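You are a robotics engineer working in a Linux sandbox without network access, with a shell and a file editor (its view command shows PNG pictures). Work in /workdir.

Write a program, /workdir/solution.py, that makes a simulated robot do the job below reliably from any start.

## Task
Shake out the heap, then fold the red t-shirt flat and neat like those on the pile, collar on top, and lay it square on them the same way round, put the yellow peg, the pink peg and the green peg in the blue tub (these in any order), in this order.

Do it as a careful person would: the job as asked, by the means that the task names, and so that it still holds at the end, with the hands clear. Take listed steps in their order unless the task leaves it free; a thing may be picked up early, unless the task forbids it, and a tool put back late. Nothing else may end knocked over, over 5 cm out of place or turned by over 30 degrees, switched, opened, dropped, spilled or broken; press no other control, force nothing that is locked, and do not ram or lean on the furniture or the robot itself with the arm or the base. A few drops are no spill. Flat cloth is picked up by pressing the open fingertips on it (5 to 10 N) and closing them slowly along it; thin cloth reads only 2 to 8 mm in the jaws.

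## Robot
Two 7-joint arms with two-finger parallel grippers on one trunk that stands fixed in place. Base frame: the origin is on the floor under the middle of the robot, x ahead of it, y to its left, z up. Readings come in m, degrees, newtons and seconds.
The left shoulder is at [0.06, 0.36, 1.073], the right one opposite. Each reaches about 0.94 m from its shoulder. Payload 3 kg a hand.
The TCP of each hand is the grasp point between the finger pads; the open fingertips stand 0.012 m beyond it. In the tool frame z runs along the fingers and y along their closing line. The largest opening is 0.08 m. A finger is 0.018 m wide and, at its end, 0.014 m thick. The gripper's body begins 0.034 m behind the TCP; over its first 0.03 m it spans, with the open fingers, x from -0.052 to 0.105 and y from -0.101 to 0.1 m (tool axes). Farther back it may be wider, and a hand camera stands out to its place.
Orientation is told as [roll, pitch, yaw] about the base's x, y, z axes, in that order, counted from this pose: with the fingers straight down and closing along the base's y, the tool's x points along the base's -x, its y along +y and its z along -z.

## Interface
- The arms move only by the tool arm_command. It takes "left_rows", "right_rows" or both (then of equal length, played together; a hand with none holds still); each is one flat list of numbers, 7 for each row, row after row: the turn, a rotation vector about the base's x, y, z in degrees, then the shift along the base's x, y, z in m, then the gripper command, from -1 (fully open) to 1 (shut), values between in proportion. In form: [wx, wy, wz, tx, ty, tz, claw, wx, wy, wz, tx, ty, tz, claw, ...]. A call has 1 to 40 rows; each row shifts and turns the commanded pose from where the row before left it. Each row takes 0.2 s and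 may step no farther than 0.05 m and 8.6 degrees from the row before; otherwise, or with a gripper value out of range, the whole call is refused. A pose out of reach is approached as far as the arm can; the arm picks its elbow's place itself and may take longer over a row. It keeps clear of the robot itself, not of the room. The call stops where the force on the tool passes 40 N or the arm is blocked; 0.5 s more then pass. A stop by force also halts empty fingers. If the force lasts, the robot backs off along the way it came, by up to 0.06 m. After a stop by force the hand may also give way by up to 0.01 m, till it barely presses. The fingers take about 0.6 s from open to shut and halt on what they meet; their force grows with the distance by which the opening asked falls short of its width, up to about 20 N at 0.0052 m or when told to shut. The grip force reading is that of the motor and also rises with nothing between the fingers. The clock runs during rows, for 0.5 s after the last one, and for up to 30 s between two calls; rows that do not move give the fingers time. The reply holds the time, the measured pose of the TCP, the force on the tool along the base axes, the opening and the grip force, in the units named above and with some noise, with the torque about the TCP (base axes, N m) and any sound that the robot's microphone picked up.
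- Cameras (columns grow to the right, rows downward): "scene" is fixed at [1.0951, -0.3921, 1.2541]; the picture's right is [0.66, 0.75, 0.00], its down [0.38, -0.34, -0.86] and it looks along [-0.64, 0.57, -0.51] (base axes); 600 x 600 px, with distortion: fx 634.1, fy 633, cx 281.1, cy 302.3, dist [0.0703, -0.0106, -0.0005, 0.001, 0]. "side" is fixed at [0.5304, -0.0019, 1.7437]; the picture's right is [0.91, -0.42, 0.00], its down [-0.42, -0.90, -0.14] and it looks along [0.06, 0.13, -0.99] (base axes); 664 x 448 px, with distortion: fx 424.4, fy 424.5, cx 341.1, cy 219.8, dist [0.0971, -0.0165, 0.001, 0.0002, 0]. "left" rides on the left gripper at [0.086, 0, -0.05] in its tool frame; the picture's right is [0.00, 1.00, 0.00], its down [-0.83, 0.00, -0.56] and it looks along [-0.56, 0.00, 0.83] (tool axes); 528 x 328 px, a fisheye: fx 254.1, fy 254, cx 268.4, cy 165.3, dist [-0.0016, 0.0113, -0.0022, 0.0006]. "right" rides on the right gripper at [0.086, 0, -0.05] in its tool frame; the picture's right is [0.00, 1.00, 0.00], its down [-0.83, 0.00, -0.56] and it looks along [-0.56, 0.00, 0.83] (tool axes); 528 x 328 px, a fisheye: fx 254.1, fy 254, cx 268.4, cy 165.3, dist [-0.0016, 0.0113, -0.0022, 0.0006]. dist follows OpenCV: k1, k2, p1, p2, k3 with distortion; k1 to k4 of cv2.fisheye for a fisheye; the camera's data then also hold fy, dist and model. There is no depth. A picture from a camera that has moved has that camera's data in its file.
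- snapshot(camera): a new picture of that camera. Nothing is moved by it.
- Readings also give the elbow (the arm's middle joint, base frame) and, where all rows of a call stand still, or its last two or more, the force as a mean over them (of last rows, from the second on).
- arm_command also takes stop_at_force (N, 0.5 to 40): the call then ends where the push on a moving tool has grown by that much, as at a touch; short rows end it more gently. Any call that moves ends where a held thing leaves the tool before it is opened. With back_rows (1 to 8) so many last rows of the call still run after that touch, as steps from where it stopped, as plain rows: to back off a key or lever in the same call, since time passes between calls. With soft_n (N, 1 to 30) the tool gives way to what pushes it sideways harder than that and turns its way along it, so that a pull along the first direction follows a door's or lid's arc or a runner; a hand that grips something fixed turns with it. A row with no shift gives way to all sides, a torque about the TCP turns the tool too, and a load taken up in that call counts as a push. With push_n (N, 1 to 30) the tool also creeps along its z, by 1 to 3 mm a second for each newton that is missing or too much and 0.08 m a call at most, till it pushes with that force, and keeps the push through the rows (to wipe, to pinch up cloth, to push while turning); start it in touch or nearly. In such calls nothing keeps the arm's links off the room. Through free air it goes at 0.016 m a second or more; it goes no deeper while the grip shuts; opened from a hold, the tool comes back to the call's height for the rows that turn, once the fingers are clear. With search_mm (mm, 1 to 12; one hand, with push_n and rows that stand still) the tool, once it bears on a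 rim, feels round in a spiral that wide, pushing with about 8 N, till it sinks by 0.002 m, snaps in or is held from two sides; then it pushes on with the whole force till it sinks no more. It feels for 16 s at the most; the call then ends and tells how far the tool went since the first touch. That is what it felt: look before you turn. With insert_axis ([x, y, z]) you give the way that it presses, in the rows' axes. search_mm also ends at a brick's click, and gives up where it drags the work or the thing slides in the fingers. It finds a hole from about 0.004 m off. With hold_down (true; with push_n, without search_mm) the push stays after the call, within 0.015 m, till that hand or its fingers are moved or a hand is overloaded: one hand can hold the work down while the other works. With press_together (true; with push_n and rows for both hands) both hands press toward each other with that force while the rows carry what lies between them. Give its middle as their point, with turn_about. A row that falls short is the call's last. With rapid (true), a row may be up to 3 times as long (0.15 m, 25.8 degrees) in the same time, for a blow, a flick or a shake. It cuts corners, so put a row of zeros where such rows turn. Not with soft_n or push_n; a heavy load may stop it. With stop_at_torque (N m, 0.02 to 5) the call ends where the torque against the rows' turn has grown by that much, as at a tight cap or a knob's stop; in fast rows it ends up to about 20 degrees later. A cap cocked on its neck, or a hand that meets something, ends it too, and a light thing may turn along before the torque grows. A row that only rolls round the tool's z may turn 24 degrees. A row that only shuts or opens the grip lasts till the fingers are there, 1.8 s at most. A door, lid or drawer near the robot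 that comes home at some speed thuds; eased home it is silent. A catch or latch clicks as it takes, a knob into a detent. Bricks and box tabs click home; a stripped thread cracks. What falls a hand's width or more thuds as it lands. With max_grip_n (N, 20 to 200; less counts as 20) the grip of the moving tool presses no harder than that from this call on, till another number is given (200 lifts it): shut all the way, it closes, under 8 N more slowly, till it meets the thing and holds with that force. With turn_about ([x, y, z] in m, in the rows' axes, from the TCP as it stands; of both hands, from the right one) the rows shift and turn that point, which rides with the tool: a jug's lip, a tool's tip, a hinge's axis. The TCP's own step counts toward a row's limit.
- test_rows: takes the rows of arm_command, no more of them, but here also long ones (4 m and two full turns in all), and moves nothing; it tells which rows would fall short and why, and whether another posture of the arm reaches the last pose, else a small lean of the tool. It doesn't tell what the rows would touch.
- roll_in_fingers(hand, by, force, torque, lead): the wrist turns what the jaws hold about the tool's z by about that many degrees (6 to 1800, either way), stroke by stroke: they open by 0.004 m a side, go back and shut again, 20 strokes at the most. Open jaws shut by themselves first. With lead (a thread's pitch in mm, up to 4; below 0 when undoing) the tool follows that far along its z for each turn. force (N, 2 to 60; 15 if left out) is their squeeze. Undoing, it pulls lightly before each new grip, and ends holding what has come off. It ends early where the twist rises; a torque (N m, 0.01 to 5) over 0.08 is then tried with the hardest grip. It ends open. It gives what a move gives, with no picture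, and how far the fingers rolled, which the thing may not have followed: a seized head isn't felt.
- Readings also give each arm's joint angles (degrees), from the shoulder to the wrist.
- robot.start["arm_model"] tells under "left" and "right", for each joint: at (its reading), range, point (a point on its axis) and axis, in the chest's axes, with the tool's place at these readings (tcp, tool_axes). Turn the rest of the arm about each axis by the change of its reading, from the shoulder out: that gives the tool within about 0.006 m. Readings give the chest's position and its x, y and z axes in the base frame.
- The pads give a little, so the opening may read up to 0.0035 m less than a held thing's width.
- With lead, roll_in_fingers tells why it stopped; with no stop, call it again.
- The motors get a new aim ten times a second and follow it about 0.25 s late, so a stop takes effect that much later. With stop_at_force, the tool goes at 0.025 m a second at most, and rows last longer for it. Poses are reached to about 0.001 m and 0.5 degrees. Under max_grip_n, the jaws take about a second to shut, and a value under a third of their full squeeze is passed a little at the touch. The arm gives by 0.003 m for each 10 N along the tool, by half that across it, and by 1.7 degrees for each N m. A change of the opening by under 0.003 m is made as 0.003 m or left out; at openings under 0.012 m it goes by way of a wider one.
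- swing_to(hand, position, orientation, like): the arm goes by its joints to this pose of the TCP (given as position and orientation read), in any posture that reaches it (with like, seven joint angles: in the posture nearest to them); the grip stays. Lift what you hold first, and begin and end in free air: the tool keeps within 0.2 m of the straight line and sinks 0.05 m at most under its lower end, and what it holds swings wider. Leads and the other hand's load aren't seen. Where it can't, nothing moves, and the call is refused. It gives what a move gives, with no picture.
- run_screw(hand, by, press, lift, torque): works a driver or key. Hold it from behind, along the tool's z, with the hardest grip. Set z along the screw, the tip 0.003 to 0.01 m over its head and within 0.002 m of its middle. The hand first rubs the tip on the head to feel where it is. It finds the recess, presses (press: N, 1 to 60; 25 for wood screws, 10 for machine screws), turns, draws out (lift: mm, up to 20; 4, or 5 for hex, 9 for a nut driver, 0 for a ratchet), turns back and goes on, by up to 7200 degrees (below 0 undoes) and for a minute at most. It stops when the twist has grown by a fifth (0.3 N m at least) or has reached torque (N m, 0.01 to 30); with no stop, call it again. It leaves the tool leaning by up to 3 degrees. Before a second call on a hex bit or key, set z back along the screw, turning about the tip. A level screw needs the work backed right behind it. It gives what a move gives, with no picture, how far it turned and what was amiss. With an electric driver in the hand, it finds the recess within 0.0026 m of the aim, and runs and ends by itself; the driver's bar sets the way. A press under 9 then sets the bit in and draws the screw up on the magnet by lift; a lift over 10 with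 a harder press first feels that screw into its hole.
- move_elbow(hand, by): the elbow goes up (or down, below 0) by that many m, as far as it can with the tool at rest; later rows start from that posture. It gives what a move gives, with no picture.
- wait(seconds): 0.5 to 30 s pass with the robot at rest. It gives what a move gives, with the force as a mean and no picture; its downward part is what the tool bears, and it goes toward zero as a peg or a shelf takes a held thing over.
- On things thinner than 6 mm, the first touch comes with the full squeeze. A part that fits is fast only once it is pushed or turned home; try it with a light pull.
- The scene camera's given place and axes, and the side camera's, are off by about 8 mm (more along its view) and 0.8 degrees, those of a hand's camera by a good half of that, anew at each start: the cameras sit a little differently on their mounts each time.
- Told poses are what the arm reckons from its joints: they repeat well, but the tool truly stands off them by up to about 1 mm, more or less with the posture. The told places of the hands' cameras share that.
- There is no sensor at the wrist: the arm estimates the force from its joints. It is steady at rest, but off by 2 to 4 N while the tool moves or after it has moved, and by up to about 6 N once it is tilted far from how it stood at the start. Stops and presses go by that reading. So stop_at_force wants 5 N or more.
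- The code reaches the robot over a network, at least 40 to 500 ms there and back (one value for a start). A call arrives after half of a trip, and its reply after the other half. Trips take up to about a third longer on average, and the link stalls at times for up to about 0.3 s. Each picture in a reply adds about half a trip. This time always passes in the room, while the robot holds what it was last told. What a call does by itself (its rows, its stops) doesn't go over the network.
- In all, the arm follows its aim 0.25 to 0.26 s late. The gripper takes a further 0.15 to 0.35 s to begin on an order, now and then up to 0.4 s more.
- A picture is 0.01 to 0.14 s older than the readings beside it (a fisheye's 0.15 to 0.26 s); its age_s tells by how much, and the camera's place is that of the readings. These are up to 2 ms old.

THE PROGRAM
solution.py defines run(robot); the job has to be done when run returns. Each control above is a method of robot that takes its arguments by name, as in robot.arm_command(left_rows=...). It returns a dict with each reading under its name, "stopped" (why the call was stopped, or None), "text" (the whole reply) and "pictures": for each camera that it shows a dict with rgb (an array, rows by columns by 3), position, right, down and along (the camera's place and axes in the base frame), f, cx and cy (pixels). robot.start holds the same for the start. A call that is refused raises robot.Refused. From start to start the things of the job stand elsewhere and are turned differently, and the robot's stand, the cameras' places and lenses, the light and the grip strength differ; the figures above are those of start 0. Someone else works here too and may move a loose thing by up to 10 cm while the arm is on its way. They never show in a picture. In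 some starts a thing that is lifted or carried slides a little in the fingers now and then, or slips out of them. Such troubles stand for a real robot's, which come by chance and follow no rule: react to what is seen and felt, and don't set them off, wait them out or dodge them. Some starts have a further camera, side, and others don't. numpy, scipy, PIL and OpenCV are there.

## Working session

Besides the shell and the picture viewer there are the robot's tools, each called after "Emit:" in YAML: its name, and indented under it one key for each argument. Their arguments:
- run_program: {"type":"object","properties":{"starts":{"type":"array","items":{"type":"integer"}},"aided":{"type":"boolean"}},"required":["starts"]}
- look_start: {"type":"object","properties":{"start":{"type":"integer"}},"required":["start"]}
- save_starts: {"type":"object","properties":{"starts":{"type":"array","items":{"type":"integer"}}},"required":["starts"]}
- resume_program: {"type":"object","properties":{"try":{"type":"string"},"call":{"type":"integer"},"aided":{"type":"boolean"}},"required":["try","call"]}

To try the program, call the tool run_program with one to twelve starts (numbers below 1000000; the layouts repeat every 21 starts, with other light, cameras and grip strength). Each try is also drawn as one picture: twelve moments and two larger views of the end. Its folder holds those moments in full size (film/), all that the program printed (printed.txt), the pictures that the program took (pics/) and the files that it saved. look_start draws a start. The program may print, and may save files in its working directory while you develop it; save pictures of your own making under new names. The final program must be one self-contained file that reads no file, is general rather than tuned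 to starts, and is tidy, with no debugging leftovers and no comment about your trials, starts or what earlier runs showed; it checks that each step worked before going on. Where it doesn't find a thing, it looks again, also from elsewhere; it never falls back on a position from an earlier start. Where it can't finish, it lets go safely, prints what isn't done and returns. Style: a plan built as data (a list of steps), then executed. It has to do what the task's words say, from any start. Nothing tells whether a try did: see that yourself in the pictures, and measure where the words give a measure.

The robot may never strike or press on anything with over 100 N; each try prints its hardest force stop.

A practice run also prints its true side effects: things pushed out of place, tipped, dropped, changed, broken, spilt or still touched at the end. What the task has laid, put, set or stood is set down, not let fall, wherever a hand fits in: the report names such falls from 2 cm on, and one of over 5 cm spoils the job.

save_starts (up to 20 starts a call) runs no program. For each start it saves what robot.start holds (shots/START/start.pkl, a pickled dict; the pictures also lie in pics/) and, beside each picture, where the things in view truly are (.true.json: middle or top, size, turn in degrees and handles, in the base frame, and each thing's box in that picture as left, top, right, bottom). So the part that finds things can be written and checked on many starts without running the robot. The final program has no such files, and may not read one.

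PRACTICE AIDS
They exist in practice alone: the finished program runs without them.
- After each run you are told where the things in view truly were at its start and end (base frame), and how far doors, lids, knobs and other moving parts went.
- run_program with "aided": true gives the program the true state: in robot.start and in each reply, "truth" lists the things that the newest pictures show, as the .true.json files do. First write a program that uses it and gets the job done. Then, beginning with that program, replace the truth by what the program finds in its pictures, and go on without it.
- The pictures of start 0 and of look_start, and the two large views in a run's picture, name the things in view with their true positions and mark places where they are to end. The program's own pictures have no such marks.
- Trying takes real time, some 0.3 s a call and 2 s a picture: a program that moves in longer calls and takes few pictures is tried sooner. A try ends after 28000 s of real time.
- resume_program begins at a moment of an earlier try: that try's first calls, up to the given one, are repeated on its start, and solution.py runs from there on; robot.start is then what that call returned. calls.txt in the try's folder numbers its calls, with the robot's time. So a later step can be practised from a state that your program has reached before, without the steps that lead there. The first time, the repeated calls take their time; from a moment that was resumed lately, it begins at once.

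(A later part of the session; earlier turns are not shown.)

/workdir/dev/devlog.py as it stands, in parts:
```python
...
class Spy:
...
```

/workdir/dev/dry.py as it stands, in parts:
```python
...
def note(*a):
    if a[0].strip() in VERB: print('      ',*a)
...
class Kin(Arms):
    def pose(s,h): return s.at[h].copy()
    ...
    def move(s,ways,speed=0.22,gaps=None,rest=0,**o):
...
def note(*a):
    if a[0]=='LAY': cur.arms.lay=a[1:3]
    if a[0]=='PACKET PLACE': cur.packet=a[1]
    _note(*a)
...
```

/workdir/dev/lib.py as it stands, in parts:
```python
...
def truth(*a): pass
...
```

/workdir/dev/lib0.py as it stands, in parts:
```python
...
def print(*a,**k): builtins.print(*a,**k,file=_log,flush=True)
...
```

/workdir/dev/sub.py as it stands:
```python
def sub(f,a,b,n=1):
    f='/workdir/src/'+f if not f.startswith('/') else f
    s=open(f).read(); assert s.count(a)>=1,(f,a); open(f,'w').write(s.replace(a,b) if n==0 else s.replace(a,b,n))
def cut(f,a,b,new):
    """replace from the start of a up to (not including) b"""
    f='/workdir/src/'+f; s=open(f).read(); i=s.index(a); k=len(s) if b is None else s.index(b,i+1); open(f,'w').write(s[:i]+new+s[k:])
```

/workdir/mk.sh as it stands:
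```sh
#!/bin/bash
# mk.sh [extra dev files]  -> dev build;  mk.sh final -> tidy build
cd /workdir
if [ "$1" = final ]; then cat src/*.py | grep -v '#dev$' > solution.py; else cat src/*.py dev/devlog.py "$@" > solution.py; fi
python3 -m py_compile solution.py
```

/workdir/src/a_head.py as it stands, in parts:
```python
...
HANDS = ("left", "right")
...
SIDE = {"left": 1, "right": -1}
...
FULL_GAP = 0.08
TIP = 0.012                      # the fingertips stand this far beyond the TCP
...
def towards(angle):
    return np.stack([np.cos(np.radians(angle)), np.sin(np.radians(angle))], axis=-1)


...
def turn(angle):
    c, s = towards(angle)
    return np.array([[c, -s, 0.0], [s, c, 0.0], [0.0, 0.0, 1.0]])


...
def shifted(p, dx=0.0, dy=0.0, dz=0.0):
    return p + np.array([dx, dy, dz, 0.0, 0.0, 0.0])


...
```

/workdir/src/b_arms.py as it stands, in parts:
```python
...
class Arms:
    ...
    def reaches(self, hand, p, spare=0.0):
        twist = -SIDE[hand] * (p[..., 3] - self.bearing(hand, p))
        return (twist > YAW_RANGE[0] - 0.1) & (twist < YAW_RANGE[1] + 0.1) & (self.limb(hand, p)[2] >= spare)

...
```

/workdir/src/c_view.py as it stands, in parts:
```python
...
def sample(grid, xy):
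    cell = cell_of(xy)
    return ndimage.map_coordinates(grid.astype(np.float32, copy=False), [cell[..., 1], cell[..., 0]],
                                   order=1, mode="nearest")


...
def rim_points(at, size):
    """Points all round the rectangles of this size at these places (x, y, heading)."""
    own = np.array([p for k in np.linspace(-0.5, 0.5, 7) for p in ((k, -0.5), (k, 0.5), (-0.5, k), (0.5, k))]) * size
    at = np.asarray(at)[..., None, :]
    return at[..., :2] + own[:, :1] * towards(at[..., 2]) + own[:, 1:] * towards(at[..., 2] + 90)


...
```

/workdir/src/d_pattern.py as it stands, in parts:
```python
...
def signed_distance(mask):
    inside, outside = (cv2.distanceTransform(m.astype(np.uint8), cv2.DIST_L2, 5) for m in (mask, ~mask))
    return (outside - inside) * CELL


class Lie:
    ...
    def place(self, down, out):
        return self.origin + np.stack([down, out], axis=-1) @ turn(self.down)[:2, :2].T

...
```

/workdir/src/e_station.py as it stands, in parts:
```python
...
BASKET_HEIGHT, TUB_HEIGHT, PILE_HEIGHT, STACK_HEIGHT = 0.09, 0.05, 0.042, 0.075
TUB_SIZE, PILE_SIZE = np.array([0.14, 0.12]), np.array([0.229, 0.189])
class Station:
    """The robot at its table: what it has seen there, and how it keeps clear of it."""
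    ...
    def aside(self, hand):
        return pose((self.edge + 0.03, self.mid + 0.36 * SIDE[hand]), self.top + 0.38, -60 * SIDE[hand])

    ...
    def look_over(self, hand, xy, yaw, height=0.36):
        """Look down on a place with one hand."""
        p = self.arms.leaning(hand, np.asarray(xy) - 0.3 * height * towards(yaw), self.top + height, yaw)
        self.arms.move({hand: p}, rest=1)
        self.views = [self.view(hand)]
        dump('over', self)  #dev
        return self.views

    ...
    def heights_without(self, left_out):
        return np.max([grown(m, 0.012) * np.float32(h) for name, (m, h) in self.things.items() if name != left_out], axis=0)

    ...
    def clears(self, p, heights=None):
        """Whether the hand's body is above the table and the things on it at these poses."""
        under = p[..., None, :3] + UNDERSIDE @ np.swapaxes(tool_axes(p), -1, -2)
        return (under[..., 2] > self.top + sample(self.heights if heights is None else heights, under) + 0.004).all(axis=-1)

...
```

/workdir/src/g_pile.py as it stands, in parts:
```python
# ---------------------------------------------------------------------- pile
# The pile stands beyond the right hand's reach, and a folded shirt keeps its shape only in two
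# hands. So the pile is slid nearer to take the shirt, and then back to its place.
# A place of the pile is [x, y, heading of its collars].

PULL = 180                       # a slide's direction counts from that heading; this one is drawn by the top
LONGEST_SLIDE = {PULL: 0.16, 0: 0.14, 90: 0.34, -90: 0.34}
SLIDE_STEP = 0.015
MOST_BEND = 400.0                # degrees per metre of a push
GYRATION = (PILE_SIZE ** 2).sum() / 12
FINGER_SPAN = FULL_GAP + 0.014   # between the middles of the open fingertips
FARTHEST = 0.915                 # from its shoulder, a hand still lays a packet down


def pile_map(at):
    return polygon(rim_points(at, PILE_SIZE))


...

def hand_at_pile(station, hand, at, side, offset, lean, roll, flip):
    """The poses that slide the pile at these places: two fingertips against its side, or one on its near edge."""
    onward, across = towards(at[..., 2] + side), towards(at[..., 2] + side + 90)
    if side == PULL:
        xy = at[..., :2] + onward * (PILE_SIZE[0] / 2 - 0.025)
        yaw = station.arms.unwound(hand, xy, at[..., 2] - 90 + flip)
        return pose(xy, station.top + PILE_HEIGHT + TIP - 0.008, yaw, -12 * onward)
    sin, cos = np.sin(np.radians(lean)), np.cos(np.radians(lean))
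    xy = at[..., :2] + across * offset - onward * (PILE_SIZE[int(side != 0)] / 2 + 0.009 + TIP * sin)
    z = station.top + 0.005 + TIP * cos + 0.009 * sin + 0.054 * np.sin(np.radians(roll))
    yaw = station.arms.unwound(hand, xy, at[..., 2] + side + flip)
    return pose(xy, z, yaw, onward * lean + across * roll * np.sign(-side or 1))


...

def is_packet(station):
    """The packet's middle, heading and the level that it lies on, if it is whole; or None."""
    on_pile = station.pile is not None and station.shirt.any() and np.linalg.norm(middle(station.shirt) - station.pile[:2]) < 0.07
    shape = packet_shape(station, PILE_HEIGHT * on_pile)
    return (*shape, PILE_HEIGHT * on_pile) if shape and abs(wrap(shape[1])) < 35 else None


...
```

```bash
cd /workdir && cat > dev/e22.py <<'EOF'
def rel(st):
    st.look_over('left',(0.87,st.y),0.0)
    T=st.robot.truth; g=T['folded green t-shirt']; b=T['folded blue t-shirt']; R=turn(g['yaw']+90)
    return np.array([*g['centre'][:2],g['yaw']+90]), np.r_[((np.array(b['centre'])-g['centre'])@R)[:2],b['yaw']-g['yaw']]
def run(robot):
    robot=Spy(robot); st=Station(robot); arms=st.arms; st.edge=0.519; st.lane=np.array([-0.3,0.2]); st.y=robot.truth['blue tub']['centre'][1]
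    try:
        arms.move({'right':st.aside('right')})
        at,sh=rel(st); home=at.copy(); away=home+(0.01,-0.1,-25)
        for goal,push,off,speed in ((away,10,0.045,0.03),(home,10,0.045,0.03),(away,16,0.045,0.03),(home,16,0.075,0.05),(away,7,0.02,0.03),(home,22,0.03,0.03)):
            def P(at): return pose(at[:2]-off*towards(at[2]),0.74+PILE_HEIGHT+TIP,at[2],(18,0))
            p=P(at)
            arms.move({'left':[shifted(p,dz=0.08),shifted(p,dz=0.008)]},speed=(0.2,0.08),gaps={'left':FULL_GAP})
            arms.move({'left':shifted(p,dz=-0.01)},speed=0.012,stop_at_force=6)
            arms.move({'left':arms.pose('left')},rest=4,push_n=push)
            q=arms.pose('left')
            arms.move({'left':q+P(goal)-p},speed=speed,push_n=push,rest=2)
            e=arms.pose('left')-P(goal)
            arms.move({'left':shifted(arms.pose('left'),dz=0.1)})
            at,sh2=rel(st); note('DRAG',push,off,speed,'err',((at-goal)*(1000,1000,1)).round(),'shear',((sh2-sh)*(1000,1000,1)).round(),'hand err',(e[:4]*(1000,1000,1000,1)).round()); sh=sh2
    except Trouble as e: print('TROUBLE',e); note('SETBACK',e)
EOF
./mk.sh dev/e22.py
```

```text
(no output)
```

Emit:
run_program:
  starts: [5,7,10,19]
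  aided: true

```text
start 5: the program ran to its end; ended at 97 s after 45 calls; force stops 0; side effects: none; picture: runs/037_start5/film.png
truly, at the start (base frame, m): small red t-shirt middle [0.767, -0.009, 0.772], its own corners (two of the hem, then the upper outer ends) [[0.846, -0.005, 0.741], [0.774, -0.014, 0.741], [0.718, 0.089, 0.741], [0.822, -0.086, 0.741]], the middle of its top edge [0.683, 0.013, 0.745], 20% lying open; yellow peg middle [0.57, 0.5, 0.749], turned -91.0 degrees; peg tub top [0.624, 0.276, 0.744], turned -72.0 degrees; pink peg middle [0.629, 0.446, 0.749], turned -101.0 degrees; green peg middle [0.688, 0.472, 0.749], turned -105.0 degrees; blue tub middle [0.624, 0.276, 0.765], turned -72.0 degrees
truly, at the end (base frame, m): small red t-shirt middle [0.767, -0.009, 0.772], its own corners (two of the hem, then the upper outer ends) [[0.846, -0.005, 0.741], [0.774, -0.014, 0.741], [0.718, 0.089, 0.741], [0.822, -0.086, 0.741]], the middle of its top edge [0.683, 0.013, 0.745], 20% lying open; yellow peg middle [0.57, 0.5, 0.749], turned -91.0 degrees; peg tub top [0.624, 0.276, 0.744], turned -72.0 degrees; pink peg middle [0.629, 0.446, 0.749], turned -101.0 degrees; green peg middle [0.688, 0.472, 0.749], turned -105.0 degrees; folded green t-shirt middle [0.905, 0.366, 0.771], turned -98.0 degrees; blue tub middle [0.624, 0.276, 0.765], turned -72.0 degrees; folded blue t-shirt middle [0.905, 0.361, 0.75], turned -99.0 degrees; washing basket middle [0.791, -0.361, 0.785], turned 8.0 degrees

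start 7: the program ran to its end; ended at 103 s after 45 calls; force stops 0; side effects: none; picture: runs/037_start7/film.png
truly, at the start (base frame, m): small red t-shirt middle [0.77, -0.037, 0.775], its own corners (two of the hem, then the upper outer ends) [[0.777, 0.007, 0.741], [0.797, -0.043, 0.742], [0.779, -0.153, 0.741], [0.712, 0.003, 0.741]], the middle of its top edge [0.769, -0.066, 0.797], 18% lying open; yellow peg middle [0.584, 0.42, 0.749], turned -93.0 degrees; peg tub top [0.641, 0.296, 0.744], turned -94.0 degrees; pink peg middle [0.63, 0.442, 0.749], turned -83.0 degrees; green peg middle [0.684, 0.449, 0.749], turned -96.0 degrees; blue tub middle [0.641, 0.296, 0.765], turned -94.0 degrees
truly, at the end (base frame, m): small red t-shirt middle [0.77, -0.037, 0.775], its own corners (two of the hem, then the upper outer ends) [[0.777, 0.007, 0.741], [0.797, -0.043, 0.742], [0.779, -0.153, 0.741], [0.712, 0.003, 0.741]], the middle of its top edge [0.769, -0.066, 0.797], 18% lying open; yellow peg middle [0.584, 0.42, 0.749], turned -93.0 degrees; peg tub top [0.641, 0.296, 0.744], turned -94.0 degrees; pink peg middle [0.63, 0.442, 0.749], turned -83.0 degrees; green peg middle [0.684, 0.449, 0.749], turned -96.0 degrees; folded green t-shirt middle [0.882, 0.333, 0.771], turned -71.0 degrees; blue tub middle [0.641, 0.296, 0.765], turned -94.0 degrees; folded blue t-shirt middle [0.882, 0.344, 0.75], turned -72.0 degrees; washing basket middle [0.797, -0.43, 0.785], turned 1.0 degrees

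start 10: the program ran to its end; ended at 12 s after 6 calls; force stops 1, the hardest at 40 N; side effects: tee pile is still touched; picture: runs/037_start10/film.png
truly, at the start (base frame, m): small red t-shirt middle [0.773, 0.009, 0.772], its own corners (two of the hem, then the upper outer ends) [[0.694, 0.004, 0.741], [0.766, 0.013, 0.741], [0.822, -0.089, 0.741], [0.718, 0.086, 0.741]], the middle of its top edge [0.857, -0.013, 0.745], 21% lying open; yellow peg middle [0.57, 0.49, 0.749], turned -90.0 degrees; peg tub top [0.642, 0.324, 0.744], turned -57.0 degrees; pink peg middle [0.627, 0.47, 0.749], turned -91.0 degrees; green peg middle [0.683, 0.474, 0.749], turned -94.0 degrees; blue tub middle [0.642, 0.324, 0.765], turned -57.0 degrees
truly, at the end (base frame, m): small red t-shirt middle [0.773, 0.009, 0.772], its own corners (two of the hem, then the upper outer ends) [[0.694, 0.004, 0.741], [0.766, 0.013, 0.741], [0.822, -0.089, 0.741], [0.718, 0.086, 0.741]], the middle of its top edge [0.857, -0.013, 0.745], 21% lying open; yellow peg middle [0.57, 0.49, 0.749], turned -90.0 degrees; peg tub top [0.642, 0.324, 0.744], turned -57.0 degrees; pink peg middle [0.627, 0.47, 0.749], turned -91.0 degrees; green peg middle [0.683, 0.474, 0.749], turned -94.0 degrees; folded green t-shirt middle [0.882, 0.332, 0.77], turned -88.0 degrees; folded blue t-shirt middle [0.886, 0.335, 0.75], turned -89.0 degrees; blue tub middle [0.642, 0.324, 0.765], turned -57.0 degrees; washing basket middle [0.794, -0.364, 0.785], turned 12.0 degrees
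TROUBLE stopped in row 3 (left hand): the force on the tool passed its limit at 40 N (the readings are from after the stop); the commanded pose is now the measured one

start 19: the program ran to its end; ended at 98 s after 45 calls; force stops 0; side effects: none; picture: runs/037_start19/film.png
truly, at the start (base frame, m): small red t-shirt middle [0.767, -0.01, 0.772], its own corners (two of the hem, then the upper outer ends) [[0.846, -0.005, 0.741], [0.774, -0.014, 0.741], [0.718, 0.089, 0.741], [0.822, -0.086, 0.741]], the middle of its top edge [0.683, 0.013, 0.745], 20% lying open; yellow peg middle [0.58, 0.504, 0.749], turned -101.0 degrees; peg tub top [0.645, 0.342, 0.744], turned -96.0 degrees; pink peg middle [0.63, 0.505, 0.749], turned -95.0 degrees; green peg middle [0.687, 0.482, 0.749], turned -74.0 degrees; blue tub middle [0.645, 0.342, 0.765], turned -96.0 degrees
truly, at the end (base frame, m): small red t-shirt middle [0.767, -0.01, 0.772], its own corners (two of the hem, then the upper outer ends) [[0.846, -0.005, 0.741], [0.774, -0.014, 0.741], [0.718, 0.089, 0.741], [0.822, -0.086, 0.741]], the middle of its top edge [0.683, 0.013, 0.745], 20% lying open; yellow peg middle [0.58, 0.504, 0.749], turned -101.0 degrees; peg tub top [0.645, 0.342, 0.744], turned -96.0 degrees; pink peg middle [0.63, 0.505, 0.749], turned -95.0 degrees; green peg middle [0.687, 0.482, 0.749], turned -74.0 degrees; folded green t-shirt middle [0.881, 0.378, 0.771], turned -90.0 degrees; blue tub middle [0.645, 0.342, 0.765], turned -96.0 degrees; folded blue t-shirt middle [0.881, 0.379, 0.75], turned -91.0 degrees; washing basket middle [0.797, -0.401, 0.785], turned 8.0 degrees
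```

```bash
cd /workdir; grep -E 'DRAG|SETBACK' runs/037*/log.txt | cut -c1-200; sed -n 5,12p runs/037_start5/log.txt | cut -c1-150
```

```text
runs/037_start10/log.txt:SETBACK stopped in row 3 (left hand): the force on the tool passed its limit at 40 N (the readings are from after the stop); the commanded pose is now the measured one
runs/037_start19/log.txt:DRAG 10 0.045 0.03 err [-2. 20. 13.] shear [ -2. -10.  -1.] hand err [4. 2. 1. 0.]
runs/037_start19/log.txt:DRAG 10 0.045 0.03 err [ 8. -8. -5.] shear [0. 7. 1.] hand err [ 6. -2. -3. -0.]
runs/037_start19/log.txt:DRAG 16 0.045 0.03 err [ 5. 10.  5.] shear [-1. -1.  0.] hand err [8. 4. 0. 0.]
runs/037_start19/log.txt:DRAG 16 0.075 0.05 err [ 18. -21. -11.] shear [ 1. -5. -1.] hand err [10. -4. -5. -1.]
runs/037_start19/log.txt:DRAG 7 0.02 0.03 err [ 0. 11.  7.] shear [-1.  3.  1.] hand err [4. 4. 1. 1.]
runs/037_start19/log.txt:DRAG 22 0.03 0.03 err [ 14. -11.  -4.] shear [-0.  3.  0.] hand err [12. -7. -5. -1.]
runs/037_start5/log.txt:DRAG 10 0.045 0.03 err [-6. 23. 15.] shear [ 1. -1.  1.] hand err [ 3.  3.  4. -0.]
runs/037_start5/log.txt:DRAG 10 0.045 0.03 err [ 11. -11.  -8.] shear [ 0. -2. -1.] hand err [ 6. -2. -3.  0.]
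runs/037_start5/log.txt:DRAG 16 0.045 0.03 err [5. 7. 4.] shear [-5.  9.  1.] hand err [8. 2. 3. 0.]
runs/037_start5/log.txt:DRAG 16 0.075 0.05 err [ 19. -40. -22.] shear [-0. -0.  0.] hand err [ 8. -4. -4.  0.]
runs/037_start5/log.txt:DRAG 7 0.02 0.03 err [1. 9. 5.] shear [ 0.  0. -1.] hand err [ 3.  2.  5. -0.]
runs/037_start5/log.txt:DRAG 22 0.03 0.03 err [ 14. -12.  -5.] shear [ 4. -9.  1.] hand err [11. -7. -4. -0.]
runs/037_start7/log.txt:DRAG 10 0.045 0.03 err [10. 57. 25.] shear [0. 3. 1.] hand err [ 4.  0. -3.  0.]
runs/037_start7/log.txt:DRAG 10 0.045 0.03 err [ 4. -4. -1.] shear [0. 1. 0.] hand err [ 6. -4.  1. -0.]
runs/037_start7/log.txt:DRAG 16 0.045 0.03 err [15. 15. 11.] shear [2. 5. 0.] hand err [10.  2. -5.  1.]
runs/037_start7/log.txt:DRAG 16 0.075 0.05 err [ 6. -9. -3.] shear [-2. -4.  0.] hand err [ 8. -4. -0. -0.]
runs/037_start7/log.txt:DRAG 7 0.02 0.03 err [ 4. 67. 23.] shear [ 2.  5. -1.] hand err [ 2. -1. -2. -0.]
runs/037_start7/log.txt:DRAG 22 0.03 0.03 err [ 8. -5. -2.] shear [-0. -1.  1.] hand err [11. -5. -1. -0.]
  #5 t=12.5 w=10 {'stop_at_force': 6} L[0.846 0.38  0.794][  0 -18  -3]F[0.9 1.  2.3] 79.9mm 0.1N stopped in row 7 (left hand): the force on the tool 
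  #6 t=14.3 w=14 {'push_n': 10} L[0.847 0.38  0.792][  0 -18  -4]F[-4.1  0.3  7.9] 80.0mm 0.1N  
  #7 t=18.4 w=20 {'push_n': 10} L[0.864 0.302 0.798][  8 -16 -29]F[ 0.3  5.6 11.6] 78.9mm 0.1N  
  #8 t=20.0 w=23  L[0.862 0.299 0.891][  9 -16 -30]F[ 0.5 -0.5  0. ] 80.0mm 0.0N  
  #9 t=22.2 w=24  L[0.762 0.277 1.101][0 0 0]F[-0.7 -0.2  1. ] 80.0mm 0.0N  
DUMP v02_over call 10 
DRAG 10 0.045 0.03 err [-6. 23. 15.] shear [ 1. -1.  1.] hand err [ 3.  3.  4. -0.]
  #11 t=26.1 w=27  L[0.852 0.311 0.801][  4 -17 -14]F[ 0.8 -0.2  0.5] 80.0mm 0.1N  
```

```bash
cd /workdir && python3 - <<'EOF'
s=open('dev/e22.py').read()
s=s.replace("(18,0))","10*towards(at[2]))").replace("away=home+(0.01,-0.1,-25)","away=home+(0.01,-0.1,-30)")
s=s.replace("((away,10,0.045,0.03),(home,10,0.045,0.03),(away,16,0.045,0.03),(home,16,0.075,0.05),(away,7,0.02,0.03),(home,22,0.03,0.03))","((away,10,0.03,0.03),(home,10,0.045,0.03),(away,16,0.045,0.03),(home,16,0.03,0.03),(away,16,0.03,0.045),(home,22,0.045,0.03))")
s=s.replace("""shifted(p,dz=0.008)]""","shifted(p,dz=0.012)]").replace("""            arms.move({'left':shifted(p,dz=-0.01)},speed=0.012,stop_at_force=6)\n""","").replace("rest=4,push_n","rest=10,push_n")
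s=s.replace("q+P(goal)-p}","[q+P(at+(goal-at)*k)-p for k in (0.25,0.5,0.75,1)]}")
open('dev/e22.py','w').write(s)
EOF
./mk.sh dev/e22.py
```

```text
(no output)
```

Emit:
run_program:
  starts: [5,7,10,19]
  aided: true

```text
start 5: the program ran to its end; ended at 42 s after 17 calls; force stops 1, the hardest at 40 N; side effects: tee pile is still touched; picture: runs/038_start5/film.png
truly, at the start (base frame, m): small red t-shirt middle [0.767, -0.009, 0.772], its own corners (two of the hem, then the upper outer ends) [[0.846, -0.005, 0.741], [0.774, -0.014, 0.741], [0.718, 0.089, 0.741], [0.822, -0.086, 0.741]], the middle of its top edge [0.683, 0.013, 0.745], 20% lying open; yellow peg middle [0.57, 0.5, 0.749], turned -91.0 degrees; peg tub top [0.624, 0.276, 0.744], turned -72.0 degrees; pink peg middle [0.629, 0.446, 0.749], turned -101.0 degrees; green peg middle [0.688, 0.472, 0.749], turned -105.0 degrees; blue tub middle [0.624, 0.276, 0.765], turned -72.0 degrees
truly, at the end (base frame, m): small red t-shirt middle [0.767, -0.009, 0.772], its own corners (two of the hem, then the upper outer ends) [[0.846, -0.005, 0.741], [0.774, -0.014, 0.741], [0.718, 0.089, 0.741], [0.822, -0.086, 0.741]], the middle of its top edge [0.683, 0.013, 0.745], 20% lying open; yellow peg middle [0.57, 0.5, 0.749], turned -91.0 degrees; peg tub top [0.624, 0.276, 0.744], turned -72.0 degrees; pink peg middle [0.629, 0.446, 0.749], turned -101.0 degrees; green peg middle [0.688, 0.472, 0.749], turned -105.0 degrees; folded green t-shirt middle [0.897, 0.367, 0.771], turned -96.0 degrees; folded blue t-shirt middle [0.898, 0.363, 0.75], turned -97.0 degrees; blue tub middle [0.624, 0.276, 0.765], turned -72.0 degrees; washing basket middle [0.791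, -0.361, 0.785], turned 8.0 degrees
TROUBLE stopped in row 3 (left hand): the force on the tool passed its limit at 40 N (the readings are from after the stop); the commanded pose is now the measured one

start 7: the program ran to its end; ended at 93 s after 35 calls; force stops 1, the hardest at 40 N; side effects: tee pile was pushed out of place; tee pile is still touched; picture: runs/038_start7/film.png
truly, at the start (base frame, m): small red t-shirt middle [0.77, -0.037, 0.775], its own corners (two of the hem, then the upper outer ends) [[0.777, 0.007, 0.741], [0.797, -0.043, 0.742], [0.779, -0.153, 0.741], [0.712, 0.003, 0.741]], the middle of its top edge [0.769, -0.066, 0.797], 18% lying open; yellow peg middle [0.584, 0.42, 0.749], turned -93.0 degrees; peg tub top [0.641, 0.296, 0.744], turned -94.0 degrees; pink peg middle [0.63, 0.442, 0.749], turned -83.0 degrees; green peg middle [0.684, 0.449, 0.749], turned -96.0 degrees; blue tub middle [0.641, 0.296, 0.765], turned -94.0 degrees
truly, at the end (base frame, m): small red t-shirt middle [0.77, -0.037, 0.775], its own corners (two of the hem, then the upper outer ends) [[0.777, 0.007, 0.741], [0.797, -0.043, 0.742], [0.779, -0.153, 0.741], [0.712, 0.003, 0.741]], the middle of its top edge [0.769, -0.066, 0.797], 18% lying open; yellow peg middle [0.584, 0.42, 0.749], turned -93.0 degrees; peg tub top [0.641, 0.296, 0.744], turned -94.0 degrees; pink peg middle [0.63, 0.442, 0.749], turned -83.0 degrees; green peg middle [0.684, 0.449, 0.749], turned -96.0 degrees; folded green t-shirt middle [0.889, 0.247, 0.769], turned -98.0 degrees; folded blue t-shirt middle [0.889, 0.241, 0.75], turned -99.0 degrees; blue tub middle [0.641, 0.296, 0.765], turned -94.0 degrees; washing basket middle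 [0.797, -0.43, 0.785], turned 1.0 degrees
TROUBLE stopped in row 6 (left hand): the force on the tool passed its limit at 40 N (the readings are from after the stop); the commanded pose is now the measured one

start 10: the program ran to its end; ended at 51 s after 23 calls; force stops 1, the hardest at 40 N; side effects: tee pile was pushed out of place; tee pile is still touched; picture: runs/038_start10/film.png
truly, at the start (base frame, m): small red t-shirt middle [0.773, 0.009, 0.772], its own corners (two of the hem, then the upper outer ends) [[0.694, 0.004, 0.741], [0.766, 0.013, 0.741], [0.822, -0.089, 0.741], [0.718, 0.086, 0.741]], the middle of its top edge [0.857, -0.013, 0.745], 21% lying open; yellow peg middle [0.57, 0.49, 0.749], turned -90.0 degrees; peg tub top [0.642, 0.324, 0.744], turned -57.0 degrees; pink peg middle [0.627, 0.47, 0.749], turned -91.0 degrees; green peg middle [0.683, 0.474, 0.749], turned -94.0 degrees; blue tub middle [0.642, 0.324, 0.765], turned -57.0 degrees
truly, at the end (base frame, m): small red t-shirt middle [0.773, 0.009, 0.772], its own corners (two of the hem, then the upper outer ends) [[0.694, 0.004, 0.741], [0.766, 0.013, 0.741], [0.822, -0.089, 0.741], [0.718, 0.086, 0.741]], the middle of its top edge [0.857, -0.013, 0.745], 21% lying open; yellow peg middle [0.57, 0.49, 0.749], turned -90.0 degrees; peg tub top [0.642, 0.324, 0.744], turned -57.0 degrees; pink peg middle [0.627, 0.47, 0.749], turned -91.0 degrees; green peg middle [0.683, 0.474, 0.749], turned -94.0 degrees; folded green t-shirt middle [0.896, 0.24, 0.77], turned -115.0 degrees; folded blue t-shirt middle [0.895, 0.248, 0.75], turned -116.0 degrees; blue tub middle [0.642, 0.324, 0.765], turned -57.0 degrees; washing basket middle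 [0.794, -0.364, 0.785], turned 12.0 degrees
TROUBLE stopped in row 5 (left hand): the force on the tool passed its limit at 40 N (the readings are from after the stop); the commanded pose is now the measured one

start 19: the program ran to its end; ended at 89 s after 36 calls; force stops 1, the hardest at 40 N; side effects: tee pile was pushed out of place; tee pile is still touched; picture: runs/038_start19/film.png
truly, at the start (base frame, m): small red t-shirt middle [0.767, -0.01, 0.772], its own corners (two of the hem, then the upper outer ends) [[0.846, -0.005, 0.741], [0.774, -0.014, 0.741], [0.718, 0.089, 0.741], [0.822, -0.086, 0.741]], the middle of its top edge [0.683, 0.013, 0.745], 20% lying open; yellow peg middle [0.58, 0.504, 0.749], turned -101.0 degrees; peg tub top [0.645, 0.342, 0.744], turned -96.0 degrees; pink peg middle [0.63, 0.505, 0.749], turned -95.0 degrees; green peg middle [0.687, 0.482, 0.749], turned -74.0 degrees; blue tub middle [0.645, 0.342, 0.765], turned -96.0 degrees
truly, at the end (base frame, m): small red t-shirt middle [0.767, -0.01, 0.772], its own corners (two of the hem, then the upper outer ends) [[0.846, -0.005, 0.741], [0.774, -0.014, 0.741], [0.718, 0.089, 0.741], [0.822, -0.086, 0.741]], the middle of its top edge [0.683, 0.013, 0.745], 20% lying open; yellow peg middle [0.58, 0.504, 0.749], turned -101.0 degrees; peg tub top [0.645, 0.342, 0.744], turned -96.0 degrees; pink peg middle [0.63, 0.505, 0.749], turned -95.0 degrees; green peg middle [0.687, 0.482, 0.749], turned -74.0 degrees; folded green t-shirt middle [0.884, 0.295, 0.769], turned -115.0 degrees; folded blue t-shirt middle [0.883, 0.302, 0.75], turned -116.0 degrees; blue tub middle [0.645, 0.342, 0.765], turned -96.0 degrees; washing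 basket middle [0.797, -0.401, 0.785], turned 8.0 degrees
TROUBLE stopped in row 2 (left hand): the force on the tool passed its limit at 40 N (the readings are from after the stop); the commanded pose is now the measured one
```

```bash
cd /workdir; grep -E 'DRAG|SETBACK' runs/038*/log.txt | cut -c1-200; sed -n 4,12p runs/038_start5/log.txt | cut -c1-150
```

```text
runs/038_start10/log.txt:DRAG 10 0.03 0.03 err [ 4. 28. 12.] shear [-4. -4.  1.] hand err [ 5.  3. -5.  0.]
runs/038_start10/log.txt:DRAG 10 0.045 0.03 err [ 5. -7. -2.] shear [1. 3. 0.] hand err [ 6. -5. -5. -0.]
runs/038_start10/log.txt:DRAG 16 0.045 0.03 err [4. 9. 2.] shear [-4.  4.  0.] hand err [ 7.  4. -5.  0.]
runs/038_start10/log.txt:SETBACK stopped in row 5 (left hand): the force on the tool passed its limit at 40 N (the readings are from after the stop); the commanded pose is now the measured one
runs/038_start19/log.txt:DRAG 10 0.03 0.03 err [ 5. 19.  8.] shear [-5. -2.  0.] hand err [ 5.  3. -5.  0.]
runs/038_start19/log.txt:DRAG 10 0.045 0.03 err [  4. -10.  -2.] shear [4. 1. 0.] hand err [ 6. -5. -5. -0.]
runs/038_start19/log.txt:DRAG 16 0.045 0.03 err [4. 8. 1.] shear [-6.  3.  0.] hand err [ 6.  4. -5.  0.]
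runs/038_start19/log.txt:DRAG 16 0.03 0.03 err [ 6. -9. -2.] shear [ 5. -3.  0.] hand err [ 7. -7. -5. -0.]
runs/038_start19/log.txt:DRAG 16 0.03 0.045 err [5. 6. 1.] shear [-6.  3.  0.] hand err [ 8.  3. -5.  0.]
runs/038_start19/log.txt:SETBACK stopped in row 2 (left hand): the force on the tool passed its limit at 40 N (the readings are from after the stop); the commanded pose is now the measured one
runs/038_start5/log.txt:DRAG 10 0.03 0.03 err [ 4. 13.  4.] shear [-4.  7.  1.] hand err [ 4.  2. -3.  0.]
runs/038_start5/log.txt:DRAG 10 0.045 0.03 err [  6. -11.  -3.] shear [ 4. -9.  0.] hand err [ 5. -5. -4. -1.]
runs/038_start5/log.txt:SETBACK stopped in row 3 (left hand): the force on the tool passed its limit at 40 N (the readings are from after the stop); the commanded pose is now the measured one
runs/038_start7/log.txt:DRAG 10 0.03 0.03 err [ 3. 11.  3.] shear [-0. -4.  1.] hand err [ 5.  4. -5.  0.]
runs/038_start7/log.txt:DRAG 10 0.045 0.03 err [  6. -22. -11.] shear [3. 9. 0.] hand err [ 5. -1. -4. -0.]
runs/038_start7/log.txt:DRAG 16 0.045 0.03 err [ 5. 12.  3.] shear [ -4. -10.  -1.] hand err [ 6.  4. -5.  0.]
runs/038_start7/log.txt:DRAG 16 0.03 0.03 err [  8. -14.  -4.] shear [2. 8. 0.] hand err [ 7. -4. -6. -0.]
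runs/038_start7/log.txt:DRAG 16 0.03 0.045 err [4. 9. 1.] shear [-1. -9.  1.] hand err [ 6.  5. -6.  0.]
runs/038_start7/log.txt:SETBACK stopped in row 6 (left hand): the force on the tool passed its limit at 40 N (the readings are from after the stop); the commanded pose is now the measured one
  #4 t=10.4 w=8  L[0.861 0.38  0.806][  0 -10  -3]F[ 0.8 -0.7  1.5] 80.0mm 0.0N  
  #5 t=13.4 w=11 {'push_n': 10} L[0.864 0.38  0.791][  0 -10  -3]F[-1.   0.5  8.8] 79.9mm 0.1N  
  #6 t=17.9 w=18 {'push_n': 10} L[0.88  0.296 0.791][  0 -10 -33]F[ 1.2  4.1 10. ] 79.6mm 0.0N  
  #7 t=19.5 w=20  L[0.879 0.294 0.886][  0 -10 -33]F[ 1.2 -0.1  0.2] 80.0mm 0.0N  
  #8 t=21.8 w=22  L[0.762 0.276 1.101][0 0 0]F[ 0.9 -1.2  1.1] 80.0mm 0.0N  
DUMP v02_over call 9 
DRAG 10 0.03 0.03 err [ 4. 13.  4.] shear [-4.  7.  1.] hand err [ 4.  2. -3.  0.]
  #10 t=25.7 w=25  L[0.866 0.313 0.806][  0 -10 -29]F[-0.2 -1.1  1.6] 80.0mm 0.0N  
  #11 t=28.8 w=29 {'push_n': 10} L[0.869 0.312 0.791][  0 -10 -29]F[-3.4  1.2  8.8] 80.0mm 0.1N  
```

```bash
cd /workdir && cp -r src old/src_038 && python3 - <<'EOF'
exec(open('/workdir/dev/sub.py').read())
cut('g_pile.py','# The pile stands beyond','def pile_map','''# The pile stands beyond the right hand's reach, and a folded shirt keeps its shape only in two
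# hands. So the pile is drawn nearer to take the shirt, and then pushed back to its place.
# A place of the pile is [x, y, heading of its collars].

PUSH_STEP, PUSH_STEPS = 0.015, 26
PUSH_LEAN, PUSH_ROLL = 20, 2     # keep the hand off the shirt, and both fingertips low on the bottom one
PUSH_OFFSETS = (0.0, 0.014, 0.028, 0.038)  # of the hand from the middle of the pile's side, towards the robot
MOST_BEND = 150.0                # degrees per metre of a push
GYRATION = (PILE_SIZE ** 2).sum() / 12
FARTHEST = 0.9                   # from its shoulder, a hand still lays a packet down


''')
cut('g_pile.py','def hand_at_pile','def is_packet','''def crowding(station, places, names):
    """By how much the pile at these places comes too near the things of these names."""
    room = signed_distance(np.any([station.things[name][0] for name in names], axis=0))
    return np.maximum(0.014 - sample(room, rim_points(places, PILE_SIZE)).min(axis=-1), 0.0)


def from_home(station, at):
    """A cost for the pile's being left at these places."""
    away, turned = np.linalg.norm(at[..., :2] - station.home[:2], axis=-1), np.abs(at[..., 2] - station.home[2])
    return away + 3 * np.maximum(away - 0.025, 0) + 0.0005 * turned + 0.004 * np.maximum(turned - 16, 0)


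def arcs(starts, step, rng):
    """From each start, a random way of two arcs that the pile can take when it is pushed from its right."""
    two = MOST_BEND * rng.uniform(-1, 1, (len(starts), 2)) * rng.random((len(starts), 1))
    bends = np.where(np.arange(PUSH_STEPS) < rng.integers(4, 18, (len(starts), 1)), two[:, :1], two[:, 1:])
    onward = towards(starts[:, 2:] + step * (bends.cumsum(axis=1) - bends / 2) + 90)
    return starts[:, None] + step * np.pad(np.dstack([onward, bends]).cumsum(axis=1), ((0, 0), (1, 0), (0, 0)))


def pushing(station, hand, at, offset):
    """The poses with both fingertips against the right side of the pile at these places."""
    ahead, left = towards(at[..., 2]), towards(at[..., 2] + 90)
    lean, roll = np.radians([PUSH_LEAN, PUSH_ROLL])
    xy = at[..., :2] - ahead * offset - left * (PILE_SIZE[1] / 2 + 0.007 + TIP * np.sin(lean))
    z = station.top + 0.0025 + TIP * np.cos(lean) + 0.009 * np.sin(lean) + 0.054 * np.sin(roll)
    return pose(xy, z, at[..., 2] - 90 * SIDE[hand], left * PUSH_LEAN + ahead * PUSH_ROLL)


def push_options(station, way, spare):
    """For each hand and offset, the poses along a way and which of its steps they can push."""
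    heights = station.heights_without("pile")
    needed = -GYRATION * np.radians(np.diff(way[:, 2])) / PUSH_STEP
    for offset, hand in itertools.product(PUSH_OFFSETS, HANDS):
        poses = pushing(station, hand, way, offset)
        good = station.arms.reaches(hand, poses, spare) & station.clears(poses, heights)
        yield hand, poses, good[1:] & good[:-1] & (np.abs(offset - needed) < 0.03)


def cheapest_push(station, ways, costs, spare):
    """Of the stretches of these ways, by their costs, the first that the hands can push all along."""
    pushable = {}
    for i, k in zip(*np.unravel_index(costs.argsort(axis=None)[:np.isfinite(costs).sum()], costs.shape)):
        way = ways(i, k)
        if np.any([good for _, _, good in push_options(station, way, spare)], axis=0).all():
            return way
    return None


''')
EOF
```

```text
(no output)
```

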